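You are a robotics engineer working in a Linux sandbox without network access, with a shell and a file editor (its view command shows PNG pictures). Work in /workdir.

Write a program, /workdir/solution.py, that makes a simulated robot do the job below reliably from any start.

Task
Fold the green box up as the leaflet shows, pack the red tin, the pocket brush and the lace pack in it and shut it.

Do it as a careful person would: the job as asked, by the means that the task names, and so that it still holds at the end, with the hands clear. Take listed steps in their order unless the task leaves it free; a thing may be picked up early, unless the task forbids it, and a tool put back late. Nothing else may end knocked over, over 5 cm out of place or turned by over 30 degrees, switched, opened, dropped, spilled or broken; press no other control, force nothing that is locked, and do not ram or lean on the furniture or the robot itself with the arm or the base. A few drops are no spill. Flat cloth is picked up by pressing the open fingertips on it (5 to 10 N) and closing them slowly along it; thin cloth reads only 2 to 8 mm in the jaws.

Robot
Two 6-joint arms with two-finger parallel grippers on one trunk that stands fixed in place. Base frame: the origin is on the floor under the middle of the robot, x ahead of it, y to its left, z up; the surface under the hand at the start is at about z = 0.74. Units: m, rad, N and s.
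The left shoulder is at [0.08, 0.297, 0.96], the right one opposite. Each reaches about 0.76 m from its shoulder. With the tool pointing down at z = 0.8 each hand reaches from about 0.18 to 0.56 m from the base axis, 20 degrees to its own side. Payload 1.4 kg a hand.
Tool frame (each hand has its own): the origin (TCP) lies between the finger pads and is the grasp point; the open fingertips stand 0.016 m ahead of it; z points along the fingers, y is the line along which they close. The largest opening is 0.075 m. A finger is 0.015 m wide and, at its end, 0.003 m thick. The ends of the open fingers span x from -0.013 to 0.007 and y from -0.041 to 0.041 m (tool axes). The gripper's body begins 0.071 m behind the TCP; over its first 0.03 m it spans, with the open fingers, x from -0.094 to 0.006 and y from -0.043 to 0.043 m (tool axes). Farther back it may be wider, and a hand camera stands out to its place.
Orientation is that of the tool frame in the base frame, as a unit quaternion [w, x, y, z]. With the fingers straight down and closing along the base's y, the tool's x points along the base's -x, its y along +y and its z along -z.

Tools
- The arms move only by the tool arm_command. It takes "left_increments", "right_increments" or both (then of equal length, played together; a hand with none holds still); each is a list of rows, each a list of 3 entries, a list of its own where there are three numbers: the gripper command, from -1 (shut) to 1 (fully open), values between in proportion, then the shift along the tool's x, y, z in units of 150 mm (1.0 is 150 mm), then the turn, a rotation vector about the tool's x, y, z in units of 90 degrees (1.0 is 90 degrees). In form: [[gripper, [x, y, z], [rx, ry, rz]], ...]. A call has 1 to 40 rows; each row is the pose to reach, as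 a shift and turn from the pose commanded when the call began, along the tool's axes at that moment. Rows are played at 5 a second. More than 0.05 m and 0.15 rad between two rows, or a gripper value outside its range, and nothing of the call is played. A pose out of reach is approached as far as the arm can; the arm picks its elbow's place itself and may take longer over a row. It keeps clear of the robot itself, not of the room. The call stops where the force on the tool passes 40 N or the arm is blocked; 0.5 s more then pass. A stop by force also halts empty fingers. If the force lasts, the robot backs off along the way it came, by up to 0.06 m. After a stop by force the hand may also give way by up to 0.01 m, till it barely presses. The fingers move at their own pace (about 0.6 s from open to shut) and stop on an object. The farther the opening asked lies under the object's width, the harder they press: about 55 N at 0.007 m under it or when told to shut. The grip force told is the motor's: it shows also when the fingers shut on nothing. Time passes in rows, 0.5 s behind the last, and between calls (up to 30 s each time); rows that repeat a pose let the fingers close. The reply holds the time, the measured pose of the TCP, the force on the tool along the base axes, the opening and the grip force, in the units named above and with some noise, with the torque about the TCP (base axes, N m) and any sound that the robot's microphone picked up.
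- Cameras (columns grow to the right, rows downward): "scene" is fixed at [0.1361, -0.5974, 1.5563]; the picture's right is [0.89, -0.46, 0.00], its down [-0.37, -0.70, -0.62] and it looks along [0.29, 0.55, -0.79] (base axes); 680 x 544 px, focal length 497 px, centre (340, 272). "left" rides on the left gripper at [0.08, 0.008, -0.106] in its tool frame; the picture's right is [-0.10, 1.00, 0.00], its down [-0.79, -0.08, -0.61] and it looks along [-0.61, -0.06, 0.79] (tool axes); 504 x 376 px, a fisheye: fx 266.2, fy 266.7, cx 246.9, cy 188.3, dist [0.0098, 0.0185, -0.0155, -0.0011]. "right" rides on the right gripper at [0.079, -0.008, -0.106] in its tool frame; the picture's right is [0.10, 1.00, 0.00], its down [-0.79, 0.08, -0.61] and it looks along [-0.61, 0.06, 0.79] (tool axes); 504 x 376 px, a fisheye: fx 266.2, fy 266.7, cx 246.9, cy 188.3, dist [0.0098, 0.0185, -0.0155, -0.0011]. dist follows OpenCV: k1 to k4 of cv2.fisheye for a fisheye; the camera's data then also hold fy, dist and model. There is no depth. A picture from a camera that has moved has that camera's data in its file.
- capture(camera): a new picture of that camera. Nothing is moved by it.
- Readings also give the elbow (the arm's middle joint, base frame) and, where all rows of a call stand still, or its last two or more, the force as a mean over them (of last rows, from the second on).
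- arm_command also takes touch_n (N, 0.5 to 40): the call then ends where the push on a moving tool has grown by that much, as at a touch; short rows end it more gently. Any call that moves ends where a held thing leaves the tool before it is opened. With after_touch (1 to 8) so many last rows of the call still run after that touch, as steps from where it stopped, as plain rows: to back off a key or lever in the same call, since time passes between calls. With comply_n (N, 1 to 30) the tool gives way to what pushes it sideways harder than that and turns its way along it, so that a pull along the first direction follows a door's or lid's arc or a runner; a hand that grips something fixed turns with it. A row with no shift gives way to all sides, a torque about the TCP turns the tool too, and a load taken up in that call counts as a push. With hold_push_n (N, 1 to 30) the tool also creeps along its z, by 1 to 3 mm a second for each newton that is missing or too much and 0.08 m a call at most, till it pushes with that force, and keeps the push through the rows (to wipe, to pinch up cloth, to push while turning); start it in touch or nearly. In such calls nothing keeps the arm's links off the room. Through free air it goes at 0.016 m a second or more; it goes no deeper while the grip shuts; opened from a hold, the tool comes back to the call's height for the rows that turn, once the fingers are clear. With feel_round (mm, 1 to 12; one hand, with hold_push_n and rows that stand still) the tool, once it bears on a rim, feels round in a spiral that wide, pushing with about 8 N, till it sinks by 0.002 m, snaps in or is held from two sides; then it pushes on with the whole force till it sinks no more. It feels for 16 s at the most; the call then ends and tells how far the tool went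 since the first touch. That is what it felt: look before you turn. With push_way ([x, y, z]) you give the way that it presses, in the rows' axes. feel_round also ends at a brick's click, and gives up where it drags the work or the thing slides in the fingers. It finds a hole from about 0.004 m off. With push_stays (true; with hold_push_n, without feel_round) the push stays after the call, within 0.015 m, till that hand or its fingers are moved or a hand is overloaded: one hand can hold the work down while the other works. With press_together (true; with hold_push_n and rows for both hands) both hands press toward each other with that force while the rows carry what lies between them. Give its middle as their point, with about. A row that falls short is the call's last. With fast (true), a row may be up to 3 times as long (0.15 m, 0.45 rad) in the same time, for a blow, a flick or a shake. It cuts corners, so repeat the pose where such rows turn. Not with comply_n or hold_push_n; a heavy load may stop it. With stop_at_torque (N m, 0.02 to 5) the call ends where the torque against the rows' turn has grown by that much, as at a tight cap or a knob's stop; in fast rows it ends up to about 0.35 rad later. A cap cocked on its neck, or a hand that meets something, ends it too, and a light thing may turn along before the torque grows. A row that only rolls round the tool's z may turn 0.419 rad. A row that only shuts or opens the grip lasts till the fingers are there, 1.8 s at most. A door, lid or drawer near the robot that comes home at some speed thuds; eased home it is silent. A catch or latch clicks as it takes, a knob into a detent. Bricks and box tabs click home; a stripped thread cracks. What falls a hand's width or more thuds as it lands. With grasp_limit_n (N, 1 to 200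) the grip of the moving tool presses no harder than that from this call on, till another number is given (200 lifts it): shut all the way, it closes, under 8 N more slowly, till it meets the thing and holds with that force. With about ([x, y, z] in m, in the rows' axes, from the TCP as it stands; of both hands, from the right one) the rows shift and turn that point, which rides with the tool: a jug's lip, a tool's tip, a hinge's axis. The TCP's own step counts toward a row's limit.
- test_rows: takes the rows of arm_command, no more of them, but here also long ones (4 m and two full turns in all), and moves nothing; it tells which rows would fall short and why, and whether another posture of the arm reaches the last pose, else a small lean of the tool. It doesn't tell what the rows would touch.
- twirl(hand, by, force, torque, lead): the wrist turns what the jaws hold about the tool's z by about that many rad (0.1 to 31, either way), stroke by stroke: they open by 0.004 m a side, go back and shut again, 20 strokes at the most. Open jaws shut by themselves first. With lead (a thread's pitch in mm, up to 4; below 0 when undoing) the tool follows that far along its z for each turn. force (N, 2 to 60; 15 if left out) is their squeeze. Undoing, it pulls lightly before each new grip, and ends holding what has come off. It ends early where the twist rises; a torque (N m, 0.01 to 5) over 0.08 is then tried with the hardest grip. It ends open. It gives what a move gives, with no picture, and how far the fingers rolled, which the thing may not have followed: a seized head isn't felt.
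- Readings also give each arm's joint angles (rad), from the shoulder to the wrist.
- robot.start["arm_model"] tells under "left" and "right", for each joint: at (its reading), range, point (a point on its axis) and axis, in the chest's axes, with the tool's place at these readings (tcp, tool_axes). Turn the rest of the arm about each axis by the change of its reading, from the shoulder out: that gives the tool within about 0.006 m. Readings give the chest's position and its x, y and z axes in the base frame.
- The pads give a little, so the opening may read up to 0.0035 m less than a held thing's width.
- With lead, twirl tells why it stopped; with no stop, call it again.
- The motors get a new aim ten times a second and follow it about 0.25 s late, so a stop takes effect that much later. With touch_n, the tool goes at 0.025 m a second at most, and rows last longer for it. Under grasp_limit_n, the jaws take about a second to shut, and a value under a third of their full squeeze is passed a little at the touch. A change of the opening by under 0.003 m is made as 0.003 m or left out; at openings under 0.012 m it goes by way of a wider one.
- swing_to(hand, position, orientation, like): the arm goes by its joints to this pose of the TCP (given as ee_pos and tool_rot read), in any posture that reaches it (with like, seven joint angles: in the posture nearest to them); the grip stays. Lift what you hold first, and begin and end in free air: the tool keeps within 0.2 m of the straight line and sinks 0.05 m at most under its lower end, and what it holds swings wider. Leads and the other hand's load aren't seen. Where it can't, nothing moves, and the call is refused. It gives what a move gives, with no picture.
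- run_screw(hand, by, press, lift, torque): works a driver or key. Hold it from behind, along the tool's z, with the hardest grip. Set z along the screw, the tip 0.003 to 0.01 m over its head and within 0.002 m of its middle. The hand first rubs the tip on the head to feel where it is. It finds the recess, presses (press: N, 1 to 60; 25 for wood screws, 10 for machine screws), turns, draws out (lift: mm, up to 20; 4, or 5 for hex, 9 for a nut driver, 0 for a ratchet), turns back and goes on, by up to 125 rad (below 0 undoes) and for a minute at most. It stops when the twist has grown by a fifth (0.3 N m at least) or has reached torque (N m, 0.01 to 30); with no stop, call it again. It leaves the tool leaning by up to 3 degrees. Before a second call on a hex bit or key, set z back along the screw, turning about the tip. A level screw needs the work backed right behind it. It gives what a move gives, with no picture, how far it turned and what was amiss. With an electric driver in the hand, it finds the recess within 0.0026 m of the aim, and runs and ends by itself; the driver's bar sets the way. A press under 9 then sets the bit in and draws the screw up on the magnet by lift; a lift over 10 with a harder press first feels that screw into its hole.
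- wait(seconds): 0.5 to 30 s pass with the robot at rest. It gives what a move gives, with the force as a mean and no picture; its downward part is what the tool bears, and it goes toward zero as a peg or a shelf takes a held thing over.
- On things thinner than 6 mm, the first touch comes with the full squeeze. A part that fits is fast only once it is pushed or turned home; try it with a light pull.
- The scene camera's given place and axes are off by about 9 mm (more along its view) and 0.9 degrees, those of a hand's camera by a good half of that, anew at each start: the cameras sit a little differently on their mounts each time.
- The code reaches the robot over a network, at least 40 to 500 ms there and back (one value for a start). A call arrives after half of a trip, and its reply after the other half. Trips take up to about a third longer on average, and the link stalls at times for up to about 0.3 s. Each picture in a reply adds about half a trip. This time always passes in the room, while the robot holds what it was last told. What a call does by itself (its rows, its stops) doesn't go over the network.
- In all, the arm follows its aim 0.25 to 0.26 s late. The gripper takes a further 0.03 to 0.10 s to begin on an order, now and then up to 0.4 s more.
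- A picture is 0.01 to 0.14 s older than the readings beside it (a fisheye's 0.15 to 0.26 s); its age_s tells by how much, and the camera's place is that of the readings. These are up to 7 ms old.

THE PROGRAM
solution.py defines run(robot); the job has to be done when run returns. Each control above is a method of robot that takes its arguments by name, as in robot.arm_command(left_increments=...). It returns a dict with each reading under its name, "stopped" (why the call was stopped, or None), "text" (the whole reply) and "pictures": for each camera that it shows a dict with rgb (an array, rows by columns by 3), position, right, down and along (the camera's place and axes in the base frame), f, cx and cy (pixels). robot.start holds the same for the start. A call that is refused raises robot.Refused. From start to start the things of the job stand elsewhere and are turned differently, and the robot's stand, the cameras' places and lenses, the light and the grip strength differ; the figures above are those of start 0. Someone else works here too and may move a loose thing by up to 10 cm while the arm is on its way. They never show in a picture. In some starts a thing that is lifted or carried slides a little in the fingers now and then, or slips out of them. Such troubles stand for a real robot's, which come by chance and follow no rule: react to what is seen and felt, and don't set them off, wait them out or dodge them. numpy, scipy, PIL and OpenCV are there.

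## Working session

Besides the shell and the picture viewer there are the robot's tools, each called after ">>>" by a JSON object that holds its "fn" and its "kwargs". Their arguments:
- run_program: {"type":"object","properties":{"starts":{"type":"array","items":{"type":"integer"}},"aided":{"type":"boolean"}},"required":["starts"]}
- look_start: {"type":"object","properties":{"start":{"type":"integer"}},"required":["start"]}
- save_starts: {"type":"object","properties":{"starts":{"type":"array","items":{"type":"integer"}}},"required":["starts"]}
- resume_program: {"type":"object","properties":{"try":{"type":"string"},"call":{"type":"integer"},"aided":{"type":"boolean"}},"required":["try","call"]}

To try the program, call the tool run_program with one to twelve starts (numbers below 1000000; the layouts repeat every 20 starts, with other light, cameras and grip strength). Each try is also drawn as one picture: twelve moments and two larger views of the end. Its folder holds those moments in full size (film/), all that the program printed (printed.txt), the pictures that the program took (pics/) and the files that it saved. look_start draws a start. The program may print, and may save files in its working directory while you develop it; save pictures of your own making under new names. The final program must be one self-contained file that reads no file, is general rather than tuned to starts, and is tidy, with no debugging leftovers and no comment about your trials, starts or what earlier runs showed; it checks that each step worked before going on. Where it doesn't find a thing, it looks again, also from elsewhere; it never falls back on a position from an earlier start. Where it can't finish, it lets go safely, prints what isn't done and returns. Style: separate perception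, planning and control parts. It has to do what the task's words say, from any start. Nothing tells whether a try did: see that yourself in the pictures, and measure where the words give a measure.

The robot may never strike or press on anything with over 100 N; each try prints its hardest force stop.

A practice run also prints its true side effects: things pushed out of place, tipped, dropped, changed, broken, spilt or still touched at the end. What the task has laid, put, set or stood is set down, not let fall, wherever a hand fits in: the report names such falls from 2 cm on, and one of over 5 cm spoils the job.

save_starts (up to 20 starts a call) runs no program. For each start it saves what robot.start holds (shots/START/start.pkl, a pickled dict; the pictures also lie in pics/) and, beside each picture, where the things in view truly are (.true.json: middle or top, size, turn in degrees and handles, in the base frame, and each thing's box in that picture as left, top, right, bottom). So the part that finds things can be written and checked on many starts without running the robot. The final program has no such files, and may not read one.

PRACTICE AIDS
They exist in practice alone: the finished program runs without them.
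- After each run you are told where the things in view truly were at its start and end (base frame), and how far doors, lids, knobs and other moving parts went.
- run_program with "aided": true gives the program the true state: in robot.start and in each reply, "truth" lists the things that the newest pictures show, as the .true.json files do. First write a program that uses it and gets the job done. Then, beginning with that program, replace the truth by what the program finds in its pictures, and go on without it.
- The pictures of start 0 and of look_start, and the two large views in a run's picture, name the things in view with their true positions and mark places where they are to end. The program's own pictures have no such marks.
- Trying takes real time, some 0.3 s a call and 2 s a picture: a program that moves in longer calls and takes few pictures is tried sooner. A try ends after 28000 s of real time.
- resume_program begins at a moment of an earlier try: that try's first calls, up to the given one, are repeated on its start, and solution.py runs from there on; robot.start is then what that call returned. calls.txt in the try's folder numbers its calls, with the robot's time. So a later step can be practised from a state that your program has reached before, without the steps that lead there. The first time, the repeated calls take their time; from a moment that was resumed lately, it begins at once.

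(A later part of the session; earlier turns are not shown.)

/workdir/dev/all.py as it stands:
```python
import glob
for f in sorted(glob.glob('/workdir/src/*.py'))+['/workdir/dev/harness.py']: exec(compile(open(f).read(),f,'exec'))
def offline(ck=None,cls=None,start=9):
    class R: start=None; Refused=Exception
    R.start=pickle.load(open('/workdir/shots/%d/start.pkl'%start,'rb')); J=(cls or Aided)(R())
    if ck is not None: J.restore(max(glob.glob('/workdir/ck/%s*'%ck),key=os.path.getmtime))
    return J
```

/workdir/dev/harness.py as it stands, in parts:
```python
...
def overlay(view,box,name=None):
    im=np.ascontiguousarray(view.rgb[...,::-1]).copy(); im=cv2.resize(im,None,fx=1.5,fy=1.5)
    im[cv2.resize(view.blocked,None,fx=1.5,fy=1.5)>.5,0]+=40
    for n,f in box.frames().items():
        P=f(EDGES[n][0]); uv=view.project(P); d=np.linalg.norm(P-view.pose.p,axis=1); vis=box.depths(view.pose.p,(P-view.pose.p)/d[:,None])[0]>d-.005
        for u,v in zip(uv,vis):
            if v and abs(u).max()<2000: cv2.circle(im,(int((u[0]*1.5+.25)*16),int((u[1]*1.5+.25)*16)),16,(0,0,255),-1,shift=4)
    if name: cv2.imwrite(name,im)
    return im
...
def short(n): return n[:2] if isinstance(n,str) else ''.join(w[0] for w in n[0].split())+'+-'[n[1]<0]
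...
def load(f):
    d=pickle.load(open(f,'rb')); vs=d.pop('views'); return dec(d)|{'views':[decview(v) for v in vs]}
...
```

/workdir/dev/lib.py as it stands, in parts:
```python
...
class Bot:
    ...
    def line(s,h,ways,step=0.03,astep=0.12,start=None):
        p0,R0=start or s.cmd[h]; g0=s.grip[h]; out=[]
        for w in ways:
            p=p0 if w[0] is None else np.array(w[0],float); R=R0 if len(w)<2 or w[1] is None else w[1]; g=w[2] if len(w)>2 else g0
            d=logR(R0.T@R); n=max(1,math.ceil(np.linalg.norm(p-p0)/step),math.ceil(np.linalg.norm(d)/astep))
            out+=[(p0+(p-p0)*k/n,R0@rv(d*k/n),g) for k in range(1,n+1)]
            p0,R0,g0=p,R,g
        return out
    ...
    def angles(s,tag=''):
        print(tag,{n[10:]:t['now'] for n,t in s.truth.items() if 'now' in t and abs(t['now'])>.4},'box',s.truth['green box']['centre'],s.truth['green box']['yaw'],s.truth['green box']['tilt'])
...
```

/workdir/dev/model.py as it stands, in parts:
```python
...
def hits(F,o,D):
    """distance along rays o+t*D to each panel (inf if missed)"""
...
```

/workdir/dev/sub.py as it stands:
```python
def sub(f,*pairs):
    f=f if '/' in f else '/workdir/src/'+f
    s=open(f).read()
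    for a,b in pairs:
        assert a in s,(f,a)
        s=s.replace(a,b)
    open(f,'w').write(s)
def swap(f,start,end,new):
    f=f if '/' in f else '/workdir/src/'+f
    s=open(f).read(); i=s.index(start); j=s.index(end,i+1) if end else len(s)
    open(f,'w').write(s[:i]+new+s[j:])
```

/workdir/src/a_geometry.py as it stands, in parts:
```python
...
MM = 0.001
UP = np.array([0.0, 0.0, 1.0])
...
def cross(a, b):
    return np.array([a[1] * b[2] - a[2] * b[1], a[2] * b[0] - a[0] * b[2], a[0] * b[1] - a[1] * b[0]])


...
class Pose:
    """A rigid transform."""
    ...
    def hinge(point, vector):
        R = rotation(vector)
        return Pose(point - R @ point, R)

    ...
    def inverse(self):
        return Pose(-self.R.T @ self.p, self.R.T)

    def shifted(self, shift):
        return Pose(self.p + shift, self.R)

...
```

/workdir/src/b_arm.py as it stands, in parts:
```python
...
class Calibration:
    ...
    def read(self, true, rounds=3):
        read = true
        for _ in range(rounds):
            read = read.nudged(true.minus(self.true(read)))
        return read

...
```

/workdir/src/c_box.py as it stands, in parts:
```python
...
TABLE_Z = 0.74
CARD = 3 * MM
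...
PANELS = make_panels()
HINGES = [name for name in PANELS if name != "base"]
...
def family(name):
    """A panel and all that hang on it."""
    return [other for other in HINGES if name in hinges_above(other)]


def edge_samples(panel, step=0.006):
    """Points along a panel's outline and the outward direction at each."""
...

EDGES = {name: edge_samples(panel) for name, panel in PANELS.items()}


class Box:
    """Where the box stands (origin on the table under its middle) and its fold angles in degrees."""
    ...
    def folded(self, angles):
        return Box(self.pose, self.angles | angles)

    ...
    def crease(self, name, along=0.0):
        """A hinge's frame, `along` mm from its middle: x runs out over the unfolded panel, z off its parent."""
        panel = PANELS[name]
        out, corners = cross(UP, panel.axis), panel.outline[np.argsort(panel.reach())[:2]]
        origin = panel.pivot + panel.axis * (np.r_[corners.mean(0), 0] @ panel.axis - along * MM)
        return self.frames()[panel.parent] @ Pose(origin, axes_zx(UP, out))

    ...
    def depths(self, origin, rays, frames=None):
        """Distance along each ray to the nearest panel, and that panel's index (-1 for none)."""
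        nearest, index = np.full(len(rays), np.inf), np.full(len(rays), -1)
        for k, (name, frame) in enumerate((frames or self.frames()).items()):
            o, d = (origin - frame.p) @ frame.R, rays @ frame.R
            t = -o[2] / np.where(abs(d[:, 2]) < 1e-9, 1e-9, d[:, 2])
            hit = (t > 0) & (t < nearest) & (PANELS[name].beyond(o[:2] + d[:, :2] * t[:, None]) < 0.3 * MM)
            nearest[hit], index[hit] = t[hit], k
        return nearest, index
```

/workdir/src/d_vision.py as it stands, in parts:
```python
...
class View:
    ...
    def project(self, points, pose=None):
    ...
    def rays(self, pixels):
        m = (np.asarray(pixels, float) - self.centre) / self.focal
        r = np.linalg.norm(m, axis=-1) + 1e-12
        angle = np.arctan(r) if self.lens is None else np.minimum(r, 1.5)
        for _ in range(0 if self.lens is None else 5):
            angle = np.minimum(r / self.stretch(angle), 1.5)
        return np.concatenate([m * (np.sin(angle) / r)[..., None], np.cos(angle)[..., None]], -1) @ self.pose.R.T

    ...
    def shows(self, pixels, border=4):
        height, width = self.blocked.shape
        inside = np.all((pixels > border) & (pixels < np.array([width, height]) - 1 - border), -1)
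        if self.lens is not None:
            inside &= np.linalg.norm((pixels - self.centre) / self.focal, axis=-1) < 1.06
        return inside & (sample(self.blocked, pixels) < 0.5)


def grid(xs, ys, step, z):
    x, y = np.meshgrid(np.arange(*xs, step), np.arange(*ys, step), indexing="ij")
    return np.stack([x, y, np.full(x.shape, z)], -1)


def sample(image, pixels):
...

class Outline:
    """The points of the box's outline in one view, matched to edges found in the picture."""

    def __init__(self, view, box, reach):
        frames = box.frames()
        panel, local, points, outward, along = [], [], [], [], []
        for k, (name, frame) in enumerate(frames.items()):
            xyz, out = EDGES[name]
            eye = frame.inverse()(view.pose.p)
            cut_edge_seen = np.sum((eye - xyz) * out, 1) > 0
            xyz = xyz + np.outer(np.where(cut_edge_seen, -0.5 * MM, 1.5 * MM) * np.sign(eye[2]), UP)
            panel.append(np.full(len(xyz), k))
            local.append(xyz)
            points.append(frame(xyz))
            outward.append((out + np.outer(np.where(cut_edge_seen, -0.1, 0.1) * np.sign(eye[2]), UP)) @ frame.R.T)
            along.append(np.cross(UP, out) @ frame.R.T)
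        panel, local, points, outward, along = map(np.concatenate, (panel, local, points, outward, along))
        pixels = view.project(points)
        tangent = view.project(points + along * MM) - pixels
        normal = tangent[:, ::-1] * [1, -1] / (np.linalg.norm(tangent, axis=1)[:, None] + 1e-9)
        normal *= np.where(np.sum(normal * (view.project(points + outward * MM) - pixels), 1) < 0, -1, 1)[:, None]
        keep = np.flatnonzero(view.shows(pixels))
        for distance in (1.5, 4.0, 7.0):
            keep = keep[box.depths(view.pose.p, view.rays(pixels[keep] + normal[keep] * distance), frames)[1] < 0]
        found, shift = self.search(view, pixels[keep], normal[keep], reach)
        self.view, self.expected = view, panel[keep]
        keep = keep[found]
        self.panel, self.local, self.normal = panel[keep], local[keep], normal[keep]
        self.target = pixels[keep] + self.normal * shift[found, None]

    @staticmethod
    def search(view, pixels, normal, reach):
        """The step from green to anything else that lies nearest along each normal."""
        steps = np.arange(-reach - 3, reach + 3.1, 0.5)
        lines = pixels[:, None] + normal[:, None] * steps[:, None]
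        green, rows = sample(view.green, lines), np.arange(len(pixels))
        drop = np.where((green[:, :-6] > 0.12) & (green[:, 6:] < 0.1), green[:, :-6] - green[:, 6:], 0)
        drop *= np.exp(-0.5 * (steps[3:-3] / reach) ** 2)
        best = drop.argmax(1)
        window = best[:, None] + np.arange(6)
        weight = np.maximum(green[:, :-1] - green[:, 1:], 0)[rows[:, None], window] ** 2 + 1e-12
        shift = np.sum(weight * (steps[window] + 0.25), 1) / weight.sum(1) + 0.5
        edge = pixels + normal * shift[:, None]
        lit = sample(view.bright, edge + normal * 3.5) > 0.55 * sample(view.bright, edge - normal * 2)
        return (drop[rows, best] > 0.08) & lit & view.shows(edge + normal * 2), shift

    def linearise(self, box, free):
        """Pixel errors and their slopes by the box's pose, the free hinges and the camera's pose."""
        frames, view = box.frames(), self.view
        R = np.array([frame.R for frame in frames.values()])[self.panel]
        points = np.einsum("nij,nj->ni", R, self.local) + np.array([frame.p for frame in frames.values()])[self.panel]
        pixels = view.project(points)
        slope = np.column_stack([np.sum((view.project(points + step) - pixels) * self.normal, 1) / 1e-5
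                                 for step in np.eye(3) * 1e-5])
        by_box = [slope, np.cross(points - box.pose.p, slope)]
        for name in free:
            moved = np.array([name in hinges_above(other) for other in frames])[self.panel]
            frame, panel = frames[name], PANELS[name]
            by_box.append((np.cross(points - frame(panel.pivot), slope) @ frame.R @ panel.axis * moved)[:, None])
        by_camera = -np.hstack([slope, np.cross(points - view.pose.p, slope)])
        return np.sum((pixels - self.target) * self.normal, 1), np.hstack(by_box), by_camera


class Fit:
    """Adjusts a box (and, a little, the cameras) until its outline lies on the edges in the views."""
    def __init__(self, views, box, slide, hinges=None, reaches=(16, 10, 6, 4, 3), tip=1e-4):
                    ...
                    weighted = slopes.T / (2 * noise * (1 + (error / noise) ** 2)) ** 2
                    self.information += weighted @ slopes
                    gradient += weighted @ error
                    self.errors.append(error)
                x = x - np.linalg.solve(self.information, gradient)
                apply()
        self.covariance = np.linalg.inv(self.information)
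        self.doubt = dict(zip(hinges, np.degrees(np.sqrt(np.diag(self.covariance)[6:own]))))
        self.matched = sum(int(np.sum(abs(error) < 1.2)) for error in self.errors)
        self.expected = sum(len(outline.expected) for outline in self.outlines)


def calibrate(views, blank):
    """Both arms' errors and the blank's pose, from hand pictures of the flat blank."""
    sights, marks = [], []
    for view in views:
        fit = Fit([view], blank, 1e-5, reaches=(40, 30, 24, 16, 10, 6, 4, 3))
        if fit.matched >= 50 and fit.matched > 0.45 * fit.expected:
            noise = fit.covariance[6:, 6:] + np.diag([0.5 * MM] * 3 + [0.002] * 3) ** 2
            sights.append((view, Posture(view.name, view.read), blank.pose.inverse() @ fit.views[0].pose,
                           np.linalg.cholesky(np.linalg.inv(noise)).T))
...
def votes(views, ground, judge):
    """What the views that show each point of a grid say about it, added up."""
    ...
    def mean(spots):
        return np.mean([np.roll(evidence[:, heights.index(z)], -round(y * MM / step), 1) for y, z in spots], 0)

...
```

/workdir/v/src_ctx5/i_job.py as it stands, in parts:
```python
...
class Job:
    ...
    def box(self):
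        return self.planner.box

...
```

View /workdir/v/m.png

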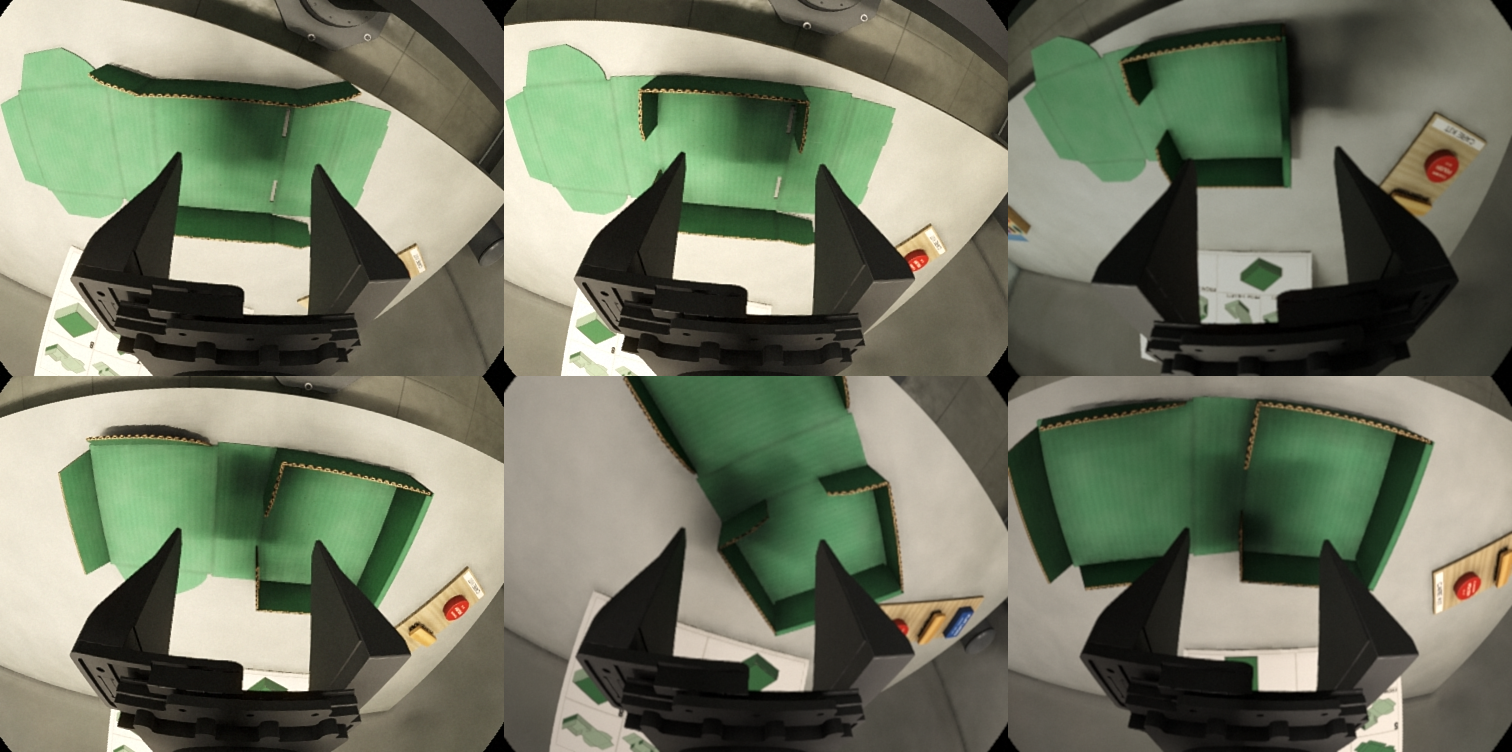

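```bash
cd /workdir; python3 - <<'E'
exec(open('dev/sub.py').read())
sub('c_box.py',('''EDGES = {name: edge_samples(panel) for name, panel in PANELS.items()}
''','''def cut_edges(panel):
    """Which points of a panel's outline lie on no crease."""
    creases = [each for each in PANELS.values() if each.parent and panel.name in (each.name, each.parent)]
    return np.all([abs((EDGES[panel.name][0] - each.pivot) @ cross(UP, each.axis)) > 0.5 * MM for each in creases], 0)


EDGES = {name: edge_samples(panel) for name, panel in PANELS.items()}
CUT = {name: cut_edges(panel) for name, panel in PANELS.items()}
'''))
swap('d_vision.py','class Outline:','    def linearise(','''class Outline:
    """Points on the box's edges in one view, matched to what the picture shows.

    Against the room an edge is a step from green to something else; against the box a cut edge is a brown line.
    """

    def __init__(self, view, box, reach):
        frames, parts = box.frames(), []
        for k, (name, frame) in enumerate(frames.items()):
            xyz, out = EDGES[name]
            eye = frame.inverse()(view.pose.p)
            facing, side = np.sum((eye - xyz) * out, 1) / np.sum((eye - xyz) ** 2, 1), UP * np.sign(eye[2])
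            rim = xyz + np.outer(np.where(facing > 0, -0.5 * MM, 1.5 * MM), side)
            parts.append((np.full(len(xyz), k), rim, xyz, frame(rim), frame(xyz), CUT[name] * facing * CARD * view.focal[0],
                          (out + np.outer(np.where(facing > 0, -0.1, 0.1), side)) @ frame.R.T,
                          out[:, [1, 0, 2]] * [-1, 1, 0] @ frame.R.T))
        panel, rim, middle, rims, middles, cut_width, outward, along = map(np.concatenate, zip(*parts))
        pixels = view.project(rims)
        tangent = view.project(rims + along * MM) - pixels
        normal = tangent[:, ::-1] * [1, -1] / (np.linalg.norm(tangent, axis=1)[:, None] + 1e-9)
        normal *= np.where(np.sum(normal * (view.project(rims + outward * MM) - pixels), 1) < 0, -1, 1)[:, None]

        def depth(chosen, aside):
            return box.depths(view.pose.p, view.rays(pixels[chosen] + normal[chosen] * aside), frames)

        steps = np.flatnonzero(view.shows(pixels))
        lines = steps[(cut_width[steps] > 1.2) & (middles[steps, 2] > TABLE_Z + 9 * MM)]
        for aside in (1.5, 4.0, 7.0):
            steps = steps[np.isinf(depth(steps, aside)) & view.shows(pixels[steps] + normal[steps] * aside)]
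        lines = np.setdiff1d(lines, steps)
        pixels[lines] = view.project(middles[lines])
        for aside in (-4.0, 4.0):
            behind = depth(lines, aside) - np.linalg.norm(middles[lines] - view.pose.p, axis=1)
            lines = lines[np.isfinite(behind) & (behind > -8 * MM)]
        kept = np.r_[steps, lines]
        found, shift = np.hstack([self.find_steps(view, pixels[steps], normal[steps], reach),
                                  self.find_lines(view, pixels[lines], normal[lines], reach)])
        found = found > 0
        self.view, self.expected, self.panel = view, panel[kept], panel[kept[found]]
        self.local, self.normal = np.vstack([rim[steps], middle[lines]])[found], normal[kept[found]]
        self.target = pixels[kept[found]] + self.normal * shift[found, None]

    @staticmethod
    def find_steps(view, pixels, normal, reach):
        """The step from green to anything else that lies nearest along each normal."""
        steps = np.arange(-reach - 3, reach + 3.1, 0.5)
        green, rows = sample(view.green, pixels[:, None] + normal[:, None] * steps[:, None]), np.arange(len(pixels))
        drop = np.where((green[:, :-6] > 0.12) & (green[:, 6:] < 0.1), green[:, :-6] - green[:, 6:], 0)
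        drop *= np.exp(-0.5 * (steps[3:-3] / reach) ** 2)
        best = drop.argmax(1)
        window = best[:, None] + np.arange(6)
        weight = np.maximum(green[:, :-1] - green[:, 1:], 0)[rows[:, None], window] ** 2 + 1e-12
        shift = np.sum(weight * (steps[window] + 0.25), 1) / weight.sum(1) + 0.5
        edge = pixels + normal * shift[:, None]
        lit = sample(view.bright, edge + normal * 3.5) > 0.55 * sample(view.bright, edge - normal * 2)
        return (drop[rows, best] > 0.08) & lit & view.shows(edge + normal * 2), shift

    @staticmethod
    def find_lines(view, pixels, normal, reach):
        """The thin line between green faces that lies nearest along each normal."""
        steps = np.arange(-reach - 4, reach + 4.1, 0.5)
        green, rows = sample(view.green, pixels[:, None] + normal[:, None] * steps[:, None]), np.arange(len(pixels))
        flanks = np.minimum(np.minimum(green[:, :-16], green[:, 16:]), 0.17)
        dip = np.where(flanks > 0.07, flanks - green[:, 8:-8], 0) * np.exp(-0.5 * (steps[8:-8] / reach) ** 2)
        best = dip.argmax(1)
        window = best[:, None] + np.arange(3, 14)
        weight = np.maximum(flanks[rows, best, None] - green[rows[:, None], window], 0) ** 2 + 1e-12
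        return dip[rows, best] > 0.05, np.sum(weight * steps[window], 1) / weight.sum(1)

''')
sub('c_box.py',('''        """Distance along each ray to the nearest panel, and that panel's index (-1 for none)."""
        nearest, index = np.full(len(rays), np.inf), np.full(len(rays), -1)
        for k, (name, frame) in enumerate((frames or self.frames()).items()):''','''        """Distance along each ray to the nearest panel."""
        nearest = np.full(len(rays), np.inf)
        for name, frame in (frames or self.frames()).items():'''),("nearest[hit], index[hit] = t[hit], k\n        return nearest, index","nearest[hit] = t[hit]\n        return nearest"))
sub('/workdir/dev/harness.py',("/d[:,None])[0]>d-.005","/d[:,None])>d-.005"))
sub('d_vision.py',('''        self.matched = sum(int(np.sum(abs(error) < 1.2)) for error in self.errors)
        self.expected = sum(len(outline.expected) for outline in self.outlines)
''','''        hits = sum(np.bincount(outline.panel[abs(error) < 1.5], minlength=len(PANELS))
                   for outline, error in zip(self.outlines, self.errors))
        seen = sum(np.bincount(outline.expected, minlength=len(PANELS)) for outline in self.outlines)
        self.matched, self.expected, self.score = hits.sum(), seen.sum(), hits.sum() - 0.4 * seen.sum()
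        self.hits, self.misfits = dict(zip(PANELS, hits)), [name for name, a, b in zip(PANELS, hits, seen) if a < 0.6 * b - 3]
'''),('''def calibrate(''','''def search_box(views, box):
    """The box at the coarse pose, within a hand's breadth of its own, at which it covers the green in the pictures."""
    frames, pose = box.frames(), box.pose
    within, without = (np.vstack([frame(EDGES[name][0][::3] + EDGES[name][1][::3] * out) for name, frame in frames.items()])
                       for out in (-7 * MM, 9 * MM))
    shifts = grid((-0.14, 0.141), (-0.14, 0.141), 0.01, 0).reshape(-1, 1, 3)
    best = (-np.inf, pose)
    for yaw in range(-42, 43, 6):
        turned, scores = Pose.hinge(pose.p, UP * math.radians(yaw)), 0
        for view in views:
            free = without[np.isinf(box.depths(view.pose.p, without - view.pose.p, frames))]
            for points, weight in ((within, 1), (free, -1.5)):
                scores += weight * votes([view], turned(points) + shifts, lambda view: (view.green > 0.1) - 0.5).sum(1)
        best = max(best, (scores.max(), (turned @ pose).shifted(shifts[scores.argmax(), 0])), key=lambda found: found[0])
    return Box(best[1], box.angles)


def track(views, guesses, hinges):
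    """The best fit of the box after some hinges were worked on, starting from guesses and searching where they fail."""
    def fit(box, slide=0.008, reaches=(16, 10, 6, 4, 3)):
        loose = {name: 3 for name in HINGES if abs(box.angles[name]) > 8} | dict.fromkeys(hinges, 12)
        return Fit(views, box, slide, loose, reaches)

    def better(*fits):
        return max(fits, key=lambda found: found.score - 3 * (found is not fits[0]))

    best = fit(guesses[0])
    if best.misfits:
        best = better(best, *map(fit, guesses[1:]))
    if best.matched < 0.65 * best.expected:
        best = better(best, fit(search_box(views, guesses[0])))
    for name in HINGES:
        if set(best.misfits) & set(family(name) if name in hinges else [name]) or name in hinges and best.hits[name] < 5:
            starts = range(-45 if PANELS[name].parent in (("side", 1), ("side", -1)) else 0, 106, 15)
            other = better(best, *[fit(best.box.folded({name: angle}), 0.002, (10, 5, 3)) for angle in starts])
            best = best if other is best else fit(other.box, reaches=(6, 4, 3))
    return best


def calibrate('''))
E
cat > dev/tr.py <<'E'
exec(open('/workdir/dev/all.py').read())
N=int(sys.argv[1]); T=[]
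for r in sys.argv[2:]:
    prev=None
    for f in sorted(glob.glob('/workdir/runs/%s/obs*.pkl'%r)):
        d=load(f); H=d['hinges']; prev=d.get('prev') or prev or Box(d['box'].pose); t=time.time()
        F=track(d['views'][:N],[d['box'],prev],H); T.append(time.time()-t); ref=d['fit']; tr=d['true']; e=ref.pose.inverse()@F.box.pose
        err={k:F.box.angles[k]-tr[k] for k in HINGES if k in tr and abs(ref.angles[k]-tr[k])<99}
        bad=[k for k in err if abs(err[k])>3 and (k in H or abs(err[k])>6)]; weak=[k for k in H if F.doubt[k]>2.5 or F.hits[k]<5]
        if bad or np.linalg.norm(e.p)>.002 or abs(e.yaw())>.6 or F.matched<.7*F.expected:
            print(r[4:],f[-7:-4],d['tag'][:5],'%d/%d'%(F.matched,F.expected),e.p[:2]*1000,'%.1f'%e.yaw(),' '.join('%s%.0f%+.0f(%.1f,%d)'%(short(k),tr[k],err[k],F.doubt.get(k,0),F.hits[k]) for k in bad),'mis',*map(short,F.misfits))
        prev=ref
print(len(T),'mean %.1f max %.1f'%(np.mean(T),max(T)))
E
(python3 dev/tr.py 3 046_start0 049_start6 049_start10 046_start14 > v/d1.txt & python3 dev/tr.py 3 049_start1 049_start11 > v/d2.txt; wait); cat v/d1.txt v/d2.txt
```

```text
start0 009 pry r 526/566 [-0.1  0.2] 0.0 s-24-3(1.6,64) mis
start0 029 drag  666/763 [ 0.2 -0.1] 0.0 s-90+4(0.3,59) mis w+
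start0 033 ear r 711/854 [-0.2 -0.4] -0.1 fe+85-86(0.6,37) mis w+
start0 035 drag  622/781 [0.1 0. ] -0.0 s-91+4(0.3,45) mis be-
start0 041 drag  647/751 [ 0.2 -0.2] -0.0 s-91+4(0.3,62) mis w+
start0 043 drag  628/720 [ 0.2 -0.3] 0.0 s-91+4(0.3,62) mis
start0 045 roll  621/765 [-0.4  0.2] 0.0 ri79+7(5.8,58) in101-97(6.7,26) fe+90-7(0.7,28) fe-90-8(0.9,18) mis s+ fe+
start0 047 seat  717/837 [ 0.4 -0.1] -0.0 ri93+11(5.8,67) in86-100(6.7,21) fe+90-12(1.4,34) mis in fe-
start0 049 drag  595/795 [ 0.2 -0.1] 0.0 fe+90-13(1.5,19) s-90+4(0.4,60) fe-90-14(1.4,8) mis ba s+
start0 051 pry r 560/730 [-0.1 -0.1] -0.1 fe+90-14(1.9,7) mis s+ fe+
start0 053 swing 566/748 [0.2 0.5] -0.0 fl73+4(0.6,66) fe+90-14(2.0,8) mis s+
start0 055 pry r 642/768 [ 0.3 -0. ] -0.1 fe+90-13(1.9,15) fe-90-17(1.5,14) be-84-24(3.0,10) mis li be-
start0 057 drag  659/773 [ 0.1 -0.3] -0.1 s+90+3(0.4,95) fe+90-14(1.4,19) s-90+4(0.5,79) mis w+
start0 059 swing 660/858 [ 0.  -0.1] -0.1 w+82+4(0.6,44) be-84-39(1.5,10) mis li fe+ w+ be-
start0 061 press 714/863 [0. 0.] -0.1 fe+90-13(1.7,14) be-84-24(3.0,6) mis fe- be-
start0 063 pry r 624/707 [0.3 0.8] 0.1 fe+90-15(1.6,13) fe-90-15(1.6,12) mis
start0 065 swing 599/702 [0.8 0.8] 0.5 fe+90-14(1.7,8) mis fe-
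start0 067 press 605/705 [0.6 0.5] 0.4 fe+90-15(1.7,8) fe-90-15(1.6,9) mis
start0 069 press 612/709 [0.8 0.7] 0.4 fe+90-14(1.7,12) fe-90-16(1.6,11) mis
start0 071 press 619/704 [0.7 0.7] 0.4 fe+90-15(1.7,12) fe-90-15(1.7,11) mis
start0 073 press 573/700 [0.6 0.4] 0.1 fe+90-15(1.6,16) w+94+7(1.4,31) fe-90-15(1.6,11) w-96+4(0.5,43) mis
start0 075 drag  625/888 [ 1.8 -0.6] 0.3 fe+90-13(1.6,19) s-91+4(0.4,59) fe-90-14(1.4,8) mis fl s+
start0 077 lift  729/905 [0.7 0.3] 0.2 fe+90-14(1.5,13) fe-90-14(1.3,14) mis ba s+
start0 079 raise 135/340 [-50.3 -15.6] -37.2 ba64+25(1.7,12) li3-8(4.4,6) fl79-79(12.0,0) be+88+6(11.6,6) s-90-14(1.0,35) be-88+16(11.8,6) mis ba ba fl be-
start14 009 swing 520/695 [ 0.1 -0.2] -0.0 fe+0+4(1.1,4) mis ba fr ba s+ fe+
64 mean 1.2 max 6.0
start1 007 drag  590/630 [2.8 0.7] 0.1  mis
start1 013 press 566/602 [-1.4  0.1] 0.1 s-89+3(0.3,75) mis
start1 019 drag  609/760 [0.3 0.2] 0.0 s-88+3(0.3,62) mis s+ fe+
start1 025 drag  575/761 [-0.1  0. ] -0.0 s-88+3(0.3,67) mis ba fr s+
start1 027 ear r 555/641 [-0.5 -0.2] -0.1 s-78+3(0.4,80) mis
start1 031 drag  575/745 [-0.1  0.2] -0.0 s+89+3(0.5,52) s-78+3(0.4,64) mis ba s+
start1 033 pry r 541/625 [-0.5  0.3] 0.1 s+89-41(1.2,36) be+85-85(0.0,19) mis fe+
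start1 037 pry r 515/668 [0.6 0.3] -0.0 s+88-10(1.1,36) be+85-85(0.0,19) mis s+ w+
start1 039 pry r 509/667 [3.1 1. ] -0.1 s+88-12(1.1,36) mis s+ w+
start1 041 pry r 492/662 [0.1 0. ] 0.0 s+88-12(0.6,36) mis s+ fe+ w+
start1 043 pry r 499/648 [3.  0.6] -0.1 s+88-12(1.2,36) mis s+ w+
start1 047 drag  470/683 [-0.2 -0.1] 0.0 s-89+3(0.4,69) mis ba s+ w+
start1 049 roll  554/735 [-0.8 -0.3] -0.0 ri75+27(6.2,66) in104-116(7.2,17) fe+90-7(1.0,9) mis fe+ w+
start1 051 seat  509/708 [-1.5  0.3] -0.1 ri92-31(6.1,81) in87+18(8.1,26) fe+90-7(1.0,21) w+0+30(2.7,7) s-90+8(0.6,63) mis w+ fe- w-
start1 053 drag  562/726 [-0.   0.4] 0.0 s-90+3(0.4,72) fe-90-14(1.3,11) mis s+ fe+
start1 055 pry r 627/762 [-0.2  0.2] 0.0 fe+90-15(1.9,10) mis
start1 057 swing 682/773 [0.  1.1] -0.1 fl73+4(0.6,84) fe+90-15(1.9,10) mis
start1 059 pry r 706/777 [0.1 0.8] -0.1 fe+90-13(1.6,18) fe-90-16(1.5,14) mis
start1 061 swing 709/797 [0.2 1.3] -0.1 fe+90-13(1.6,20) w+69+4(0.6,44) fe-90-16(1.5,14) mis be-
start1 063 press 696/786 [0.2 1.3] -0.0 fe+90-13(1.7,20) w+66+3(0.6,42) fe-90-16(1.6,13) mis
start1 065 press 702/796 [0.1 1.3] -0.1 fe+90-13(1.7,19) w+64+4(0.6,42) fe-90-16(1.6,13) mis be-
start1 067 press 701/793 [0.1 1.2] -0.1 fe+90-13(1.7,18) w+64+4(0.6,40) fe-90-16(1.5,14) mis be-
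start1 069 press 651/787 [0.1 1.3] -0.1 w+60+3(0.7,27) fe-90-16(1.6,14) mis fe+ w+ be-
start1 071 swing 724/811 [0.1 1.2] -0.1 fe+90-14(1.7,18) w+70+4(0.6,42) fe-90-16(1.5,16) mis be-
start1 073 press 617/795 [0.3 2.3] -0.0 w+40+3(1.2,29) mis li w+ be-
start11 011 drag  550/557 [1.8 0.8] 0.1  mis
start11 015 drag  532/548 [1.9 0.8] 0.1  mis
start11 023 press 562/633 [2.1 0.7] 0.2  mis be+
start11 025 swing 589/671 [2.7 0.9] 0.4  mis ba
start11 027 press 567/622 [2.7 0.7] 0.4  mis
start11 031 swing 590/677 [2.7 0.8] 0.4  mis ba
54 mean 1.1 max 4.1
```

```bash
cd /workdir && wc -l src/*.py dev/*.py && cat src/a_geometry.py src/c_box.py
```

```text
   116 src/a_geometry.py
   123 src/b_arm.py
   139 src/c_box.py
   382 src/d_vision.py
   284 src/e_planning.py
   297 src/f_folds.py
   174 src/g_actions.py
   171 src/h_control.py
   320 src/i_job.py
    15 dev/a3.py
    30 dev/a4.py
    48 dev/a5.py
    40 dev/a6.py
    13 dev/a7.py
    13 dev/a8.py
     5 dev/a9.py
     7 dev/all.py
    26 dev/cam.py
    48 dev/dry.py
    22 dev/e1.py
    29 dev/e2.py
    20 dev/e3.py
   122 dev/harness.py
    22 dev/lay.py
    72 dev/lib.py
     9 dev/m2.py
    22 dev/maps.py
    85 dev/model.py
     8 dev/mont.py
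    11 dev/sub.py
    15 dev/t1.py
    10 dev/t2.py
     6 dev/t3.py
    15 dev/t4.py
    13 dev/tr.py
     1 dev/x1.py
    10 dev/x2.py
  2743 total
import copy
import functools
import itertools
import math
import re

import cv2
import numpy as np
from scipy.optimize import least_squares

MM = 0.001
UP = np.array([0.0, 0.0, 1.0])
HANDS = ("left", "right")


class Failure(Exception):
    """A step could not be completed."""


# =============================================================================
# Geometry
# =============================================================================

def unit(v):
    v = np.asarray(v, float)
    return v / np.linalg.norm(v)


def cross(a, b):
    return np.array([a[1] * b[2] - a[2] * b[1], a[2] * b[0] - a[0] * b[2], a[0] * b[1] - a[1] * b[0]])


def rotation(vector):
    return cv2.Rodrigues(np.asarray(vector, float))[0]


def rotation_vector(matrix):
    skew = 0.5 * np.array([matrix[2, 1] - matrix[1, 2], matrix[0, 2] - matrix[2, 0], matrix[1, 0] - matrix[0, 1]])
    sine, cosine = np.linalg.norm(skew), 0.5 * (np.trace(matrix) - 1)
    if sine < 1e-4:
        return skew if cosine > 0 else cv2.Rodrigues(np.ascontiguousarray(matrix))[0].ravel()
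    return skew * (math.atan2(sine, cosine) / sine)


def turn(axis, degrees):
    return rotation(unit(axis) * math.radians(degrees))


def wrap(degrees):
    return (degrees + 180.0) % 360.0 - 180.0


class Pose:
    """A rigid transform."""

    def __init__(self, p=(0, 0, 0), R=None):
        self.p = np.array(p, float)
        self.R = np.eye(3) if R is None else np.array(R, float)

    @staticmethod
    def planar(x, y, z, yaw):
        return Pose((x, y, z), turn(UP, yaw))

    @staticmethod
    def from_quaternion(p, q):
        q = unit(q)
        size = np.linalg.norm(q[1:])
        return Pose(p, rotation(q[1:] * (2 * math.atan2(size, q[0]) / max(size, 1e-12))))

    @staticmethod
    def hinge(point, vector):
        R = rotation(vector)
        return Pose(point - R @ point, R)

    def quaternion(self):
        v = rotation_vector(self.R)
        angle = np.linalg.norm(v)
        return [math.cos(angle / 2)] + (v * (math.sin(angle / 2) / max(angle, 1e-12))).tolist()

    def yaw(self):
        return math.degrees(math.atan2(self.R[1, 0], self.R[0, 0]))

    def __matmul__(self, other):
        return Pose(self.p + self.R @ other.p, self.R @ other.R)

    def __call__(self, points):
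        return np.asarray(points, float) @ self.R.T + self.p

    def inverse(self):
        return Pose(-self.R.T @ self.p, self.R.T)

    def shifted(self, shift):
        return Pose(self.p + shift, self.R)

    def nudged(self, twist):
        return Pose(self.p + twist[:3], rotation(twist[3:]) @ self.R)

    def minus(self, other):
        return np.r_[self.p - other.p, rotation_vector(self.R @ other.R.T)]

    def towards(self, other, share):
        return self.nudged(other.minus(self) * share)


def axes_zx(z, x):
    z = unit(z)
    x = unit(np.asarray(x, float) - z * (z @ x))
    return np.column_stack([x, cross(z, x), z])


def axes_zy(z, y):
    z = unit(z)
    y = unit(np.asarray(y, float) - z * (z @ y))
    return np.column_stack([cross(y, z), y, z])


# =============================================================================
# Box model: panels on hinges, in mm on the flat blank. The roll-over front wall
# lies towards -y, the lid towards +y; side +1 is at +x and side -1 at -x.
# =============================================================================

TABLE_Z = 0.74
CARD = 3 * MM
BOARD, BOARD_LABEL = np.array([120, 280, 8]) * MM, 25 * MM
LEAFLET, LEAFLET_LEAN = np.array([410, 315]) * MM, 30.0
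GOODS = {"red tin": np.array([54, 54, 18]) * MM, "pocket brush": np.array([85, 28, 21]) * MM,
         "lace pack": np.array([80, 36, 17]) * MM}


def mirrored(outline, x=1, y=1):
    return [(a * x, b * y) for a, b in outline][::x * y]


def symmetric(half):
    return half + mirrored(half, x=-1)


class Panel:
    def __init__(self, name, parent, pivot, axis, outline):
        self.name, self.parent = name, parent
        self.pivot, self.axis = np.array([*pivot, 0.0]) * MM, np.array([*axis, 0.0])
        self.outline = np.array(outline, float) * MM
        edges = np.roll(self.outline, -1, 0) - self.outline
        self.normals = np.column_stack([edges[:, 1], -edges[:, 0]]) / np.linalg.norm(edges, axis=1)[:, None]
        self.offsets = np.sum(self.normals * self.outline, 1)
        self.length = self.reach().max() / MM

    def reach(self):
        """How far each corner lies out from the hinge."""
        return (self.outline - self.pivot[:2]) @ cross(UP, self.axis)[:2]

    def beyond(self, xy):
        """How far points lie outside the outline (negative inside)."""
        return (xy @ self.normals.T - self.offsets).max(-1)


def make_panels():
    side = [(91.5, -78.2), (149.4, -78.2), (149.4, 78.2), (91.5, 78.2)]
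    ear = [(95, 78.2), (147.5, 78.2), (147.5, 117.5), (137.3, 137.7), (95, 137.7)]
    wing = [(87.1, 144.9), (99.7, 148.9), (112.5, 159.6), (125.3, 177.6), (136.6, 199.9), (136.6, 266), (87.1, 285.3)]
    panels = [Panel("base", None, (0, 0), (1, 0), symmetric([(91.5, -81.5), (91.5, 81.5)])),
              Panel("front", "base", (0, -81.5), (-1, 0), symmetric([(91, -139.5), (91, -81.5)])),
              Panel("rim", "front", (0, -139.5), (-1, 0), symmetric([(88.3, -146.3), (88.3, -139.5)])),
              Panel("inner", "rim", (0, -146.3), (-1, 0), symmetric([(85.8, -202.4), (88.3, -146.3)])),
              Panel("back", "base", (0, 81.5), (1, 0), symmetric([(91, 81.5), (91, 139.5)])),
              Panel("lid", "back", (0, 139.5), (1, 0), symmetric([(87.1, 139.5), (87.1, 292.7)])),
              Panel("flap", "lid", (0, 292.7), (1, 0), symmetric([(82, 292.7), (70.3, 342.4)]))]
    for s in (1, -1):
        panels += [Panel(("side", s), "base", (91.5 * s, 0), (0, -s), mirrored(side, s)),
                   Panel(("front ear", s), ("side", s), (0, -78.2), (-1, 0), mirrored(ear, s, -1)),
                   Panel(("back ear", s), ("side", s), (0, 78.2), (1, 0), mirrored(ear, s)),
                   Panel(("wing", s), "lid", (87.1 * s, 0), (0, -s), mirrored(wing, s))]
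    return {panel.name: panel for panel in panels}


PANELS = make_panels()
HINGES = [name for name in PANELS if name != "base"]


def hinges_above(name):
    return [] if name == "base" else [name] + hinges_above(PANELS[name].parent)


def family(name):
    """A panel and all that hang on it."""
    return [other for other in HINGES if name in hinges_above(other)]


def edge_samples(panel, step=0.006):
    """Points along a panel's outline and the outward direction at each."""
    points, outward = [], []
    for a, b, normal in zip(panel.outline, np.roll(panel.outline, -1, 0), panel.normals):
        count = max(1, round(np.linalg.norm(b - a) / step))
        points += [[*(a + (b - a) * (k + 0.5) / count), 0.0] for k in range(count)]
        outward += [[*normal, 0.0]] * count
    points = np.array(points)
    on_tab = (points[:, 1] < -202 * MM) & (abs(abs(points[:, 0]) - 50.5 * MM) < 15.5 * MM)
    points[on_tab, 1] -= 2.6 * MM
    return points, np.array(outward)


def cut_edges(panel):
    """Which points of a panel's outline lie on no crease."""
    creases = [each for each in PANELS.values() if each.parent and panel.name in (each.name, each.parent)]
    return np.all([abs((EDGES[panel.name][0] - each.pivot) @ cross(UP, each.axis)) > 0.5 * MM for each in creases], 0)


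EDGES = {name: edge_samples(panel) for name, panel in PANELS.items()}
CUT = {name: cut_edges(panel) for name, panel in PANELS.items()}


class Box:
    """Where the box stands (origin on the table under its middle) and its fold angles in degrees."""

    def __init__(self, pose, angles=None):
        self.pose = pose
        self.angles = {name: 0.0 for name in HINGES} | (angles or {})

    def folded(self, angles):
        return Box(self.pose, self.angles | angles)

    def frames(self):
        frames = {"base": self.pose @ Pose((0, 0, CARD / 2))}
        for name in HINGES:
            panel = PANELS[name]
            frames[name] = frames[panel.parent] @ Pose.hinge(panel.pivot, panel.axis * math.radians(self.angles[name]))
        return frames

    def at(self, x, y, z):
        return self.pose(np.array([x, y, z]) * MM)

    def on(self, name, x, y, z=0.0):
        return self.frames()[name](np.array([x, y, z]) * MM)

    def crease(self, name, along=0.0):
        """A hinge's frame, `along` mm from its middle: x runs out over the unfolded panel, z off its parent."""
        panel = PANELS[name]
        out, corners = cross(UP, panel.axis), panel.outline[np.argsort(panel.reach())[:2]]
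        origin = panel.pivot + panel.axis * (np.r_[corners.mean(0), 0] @ panel.axis - along * MM)
        return self.frames()[panel.parent] @ Pose(origin, axes_zx(UP, out))

    def way(self, x, y, z):
        return self.pose.R @ unit([x, y, z])

    def depths(self, origin, rays, frames=None):
        """Distance along each ray to the nearest panel."""
        nearest = np.full(len(rays), np.inf)
        for name, frame in (frames or self.frames()).items():
            o, d = (origin - frame.p) @ frame.R, rays @ frame.R
            t = -o[2] / np.where(abs(d[:, 2]) < 1e-9, 1e-9, d[:, 2])
            hit = (t > 0) & (t < nearest) & (PANELS[name].beyond(o[:2] + d[:, :2] * t[:, None]) < 0.3 * MM)
            nearest[hit] = t[hit]
        return nearest
```

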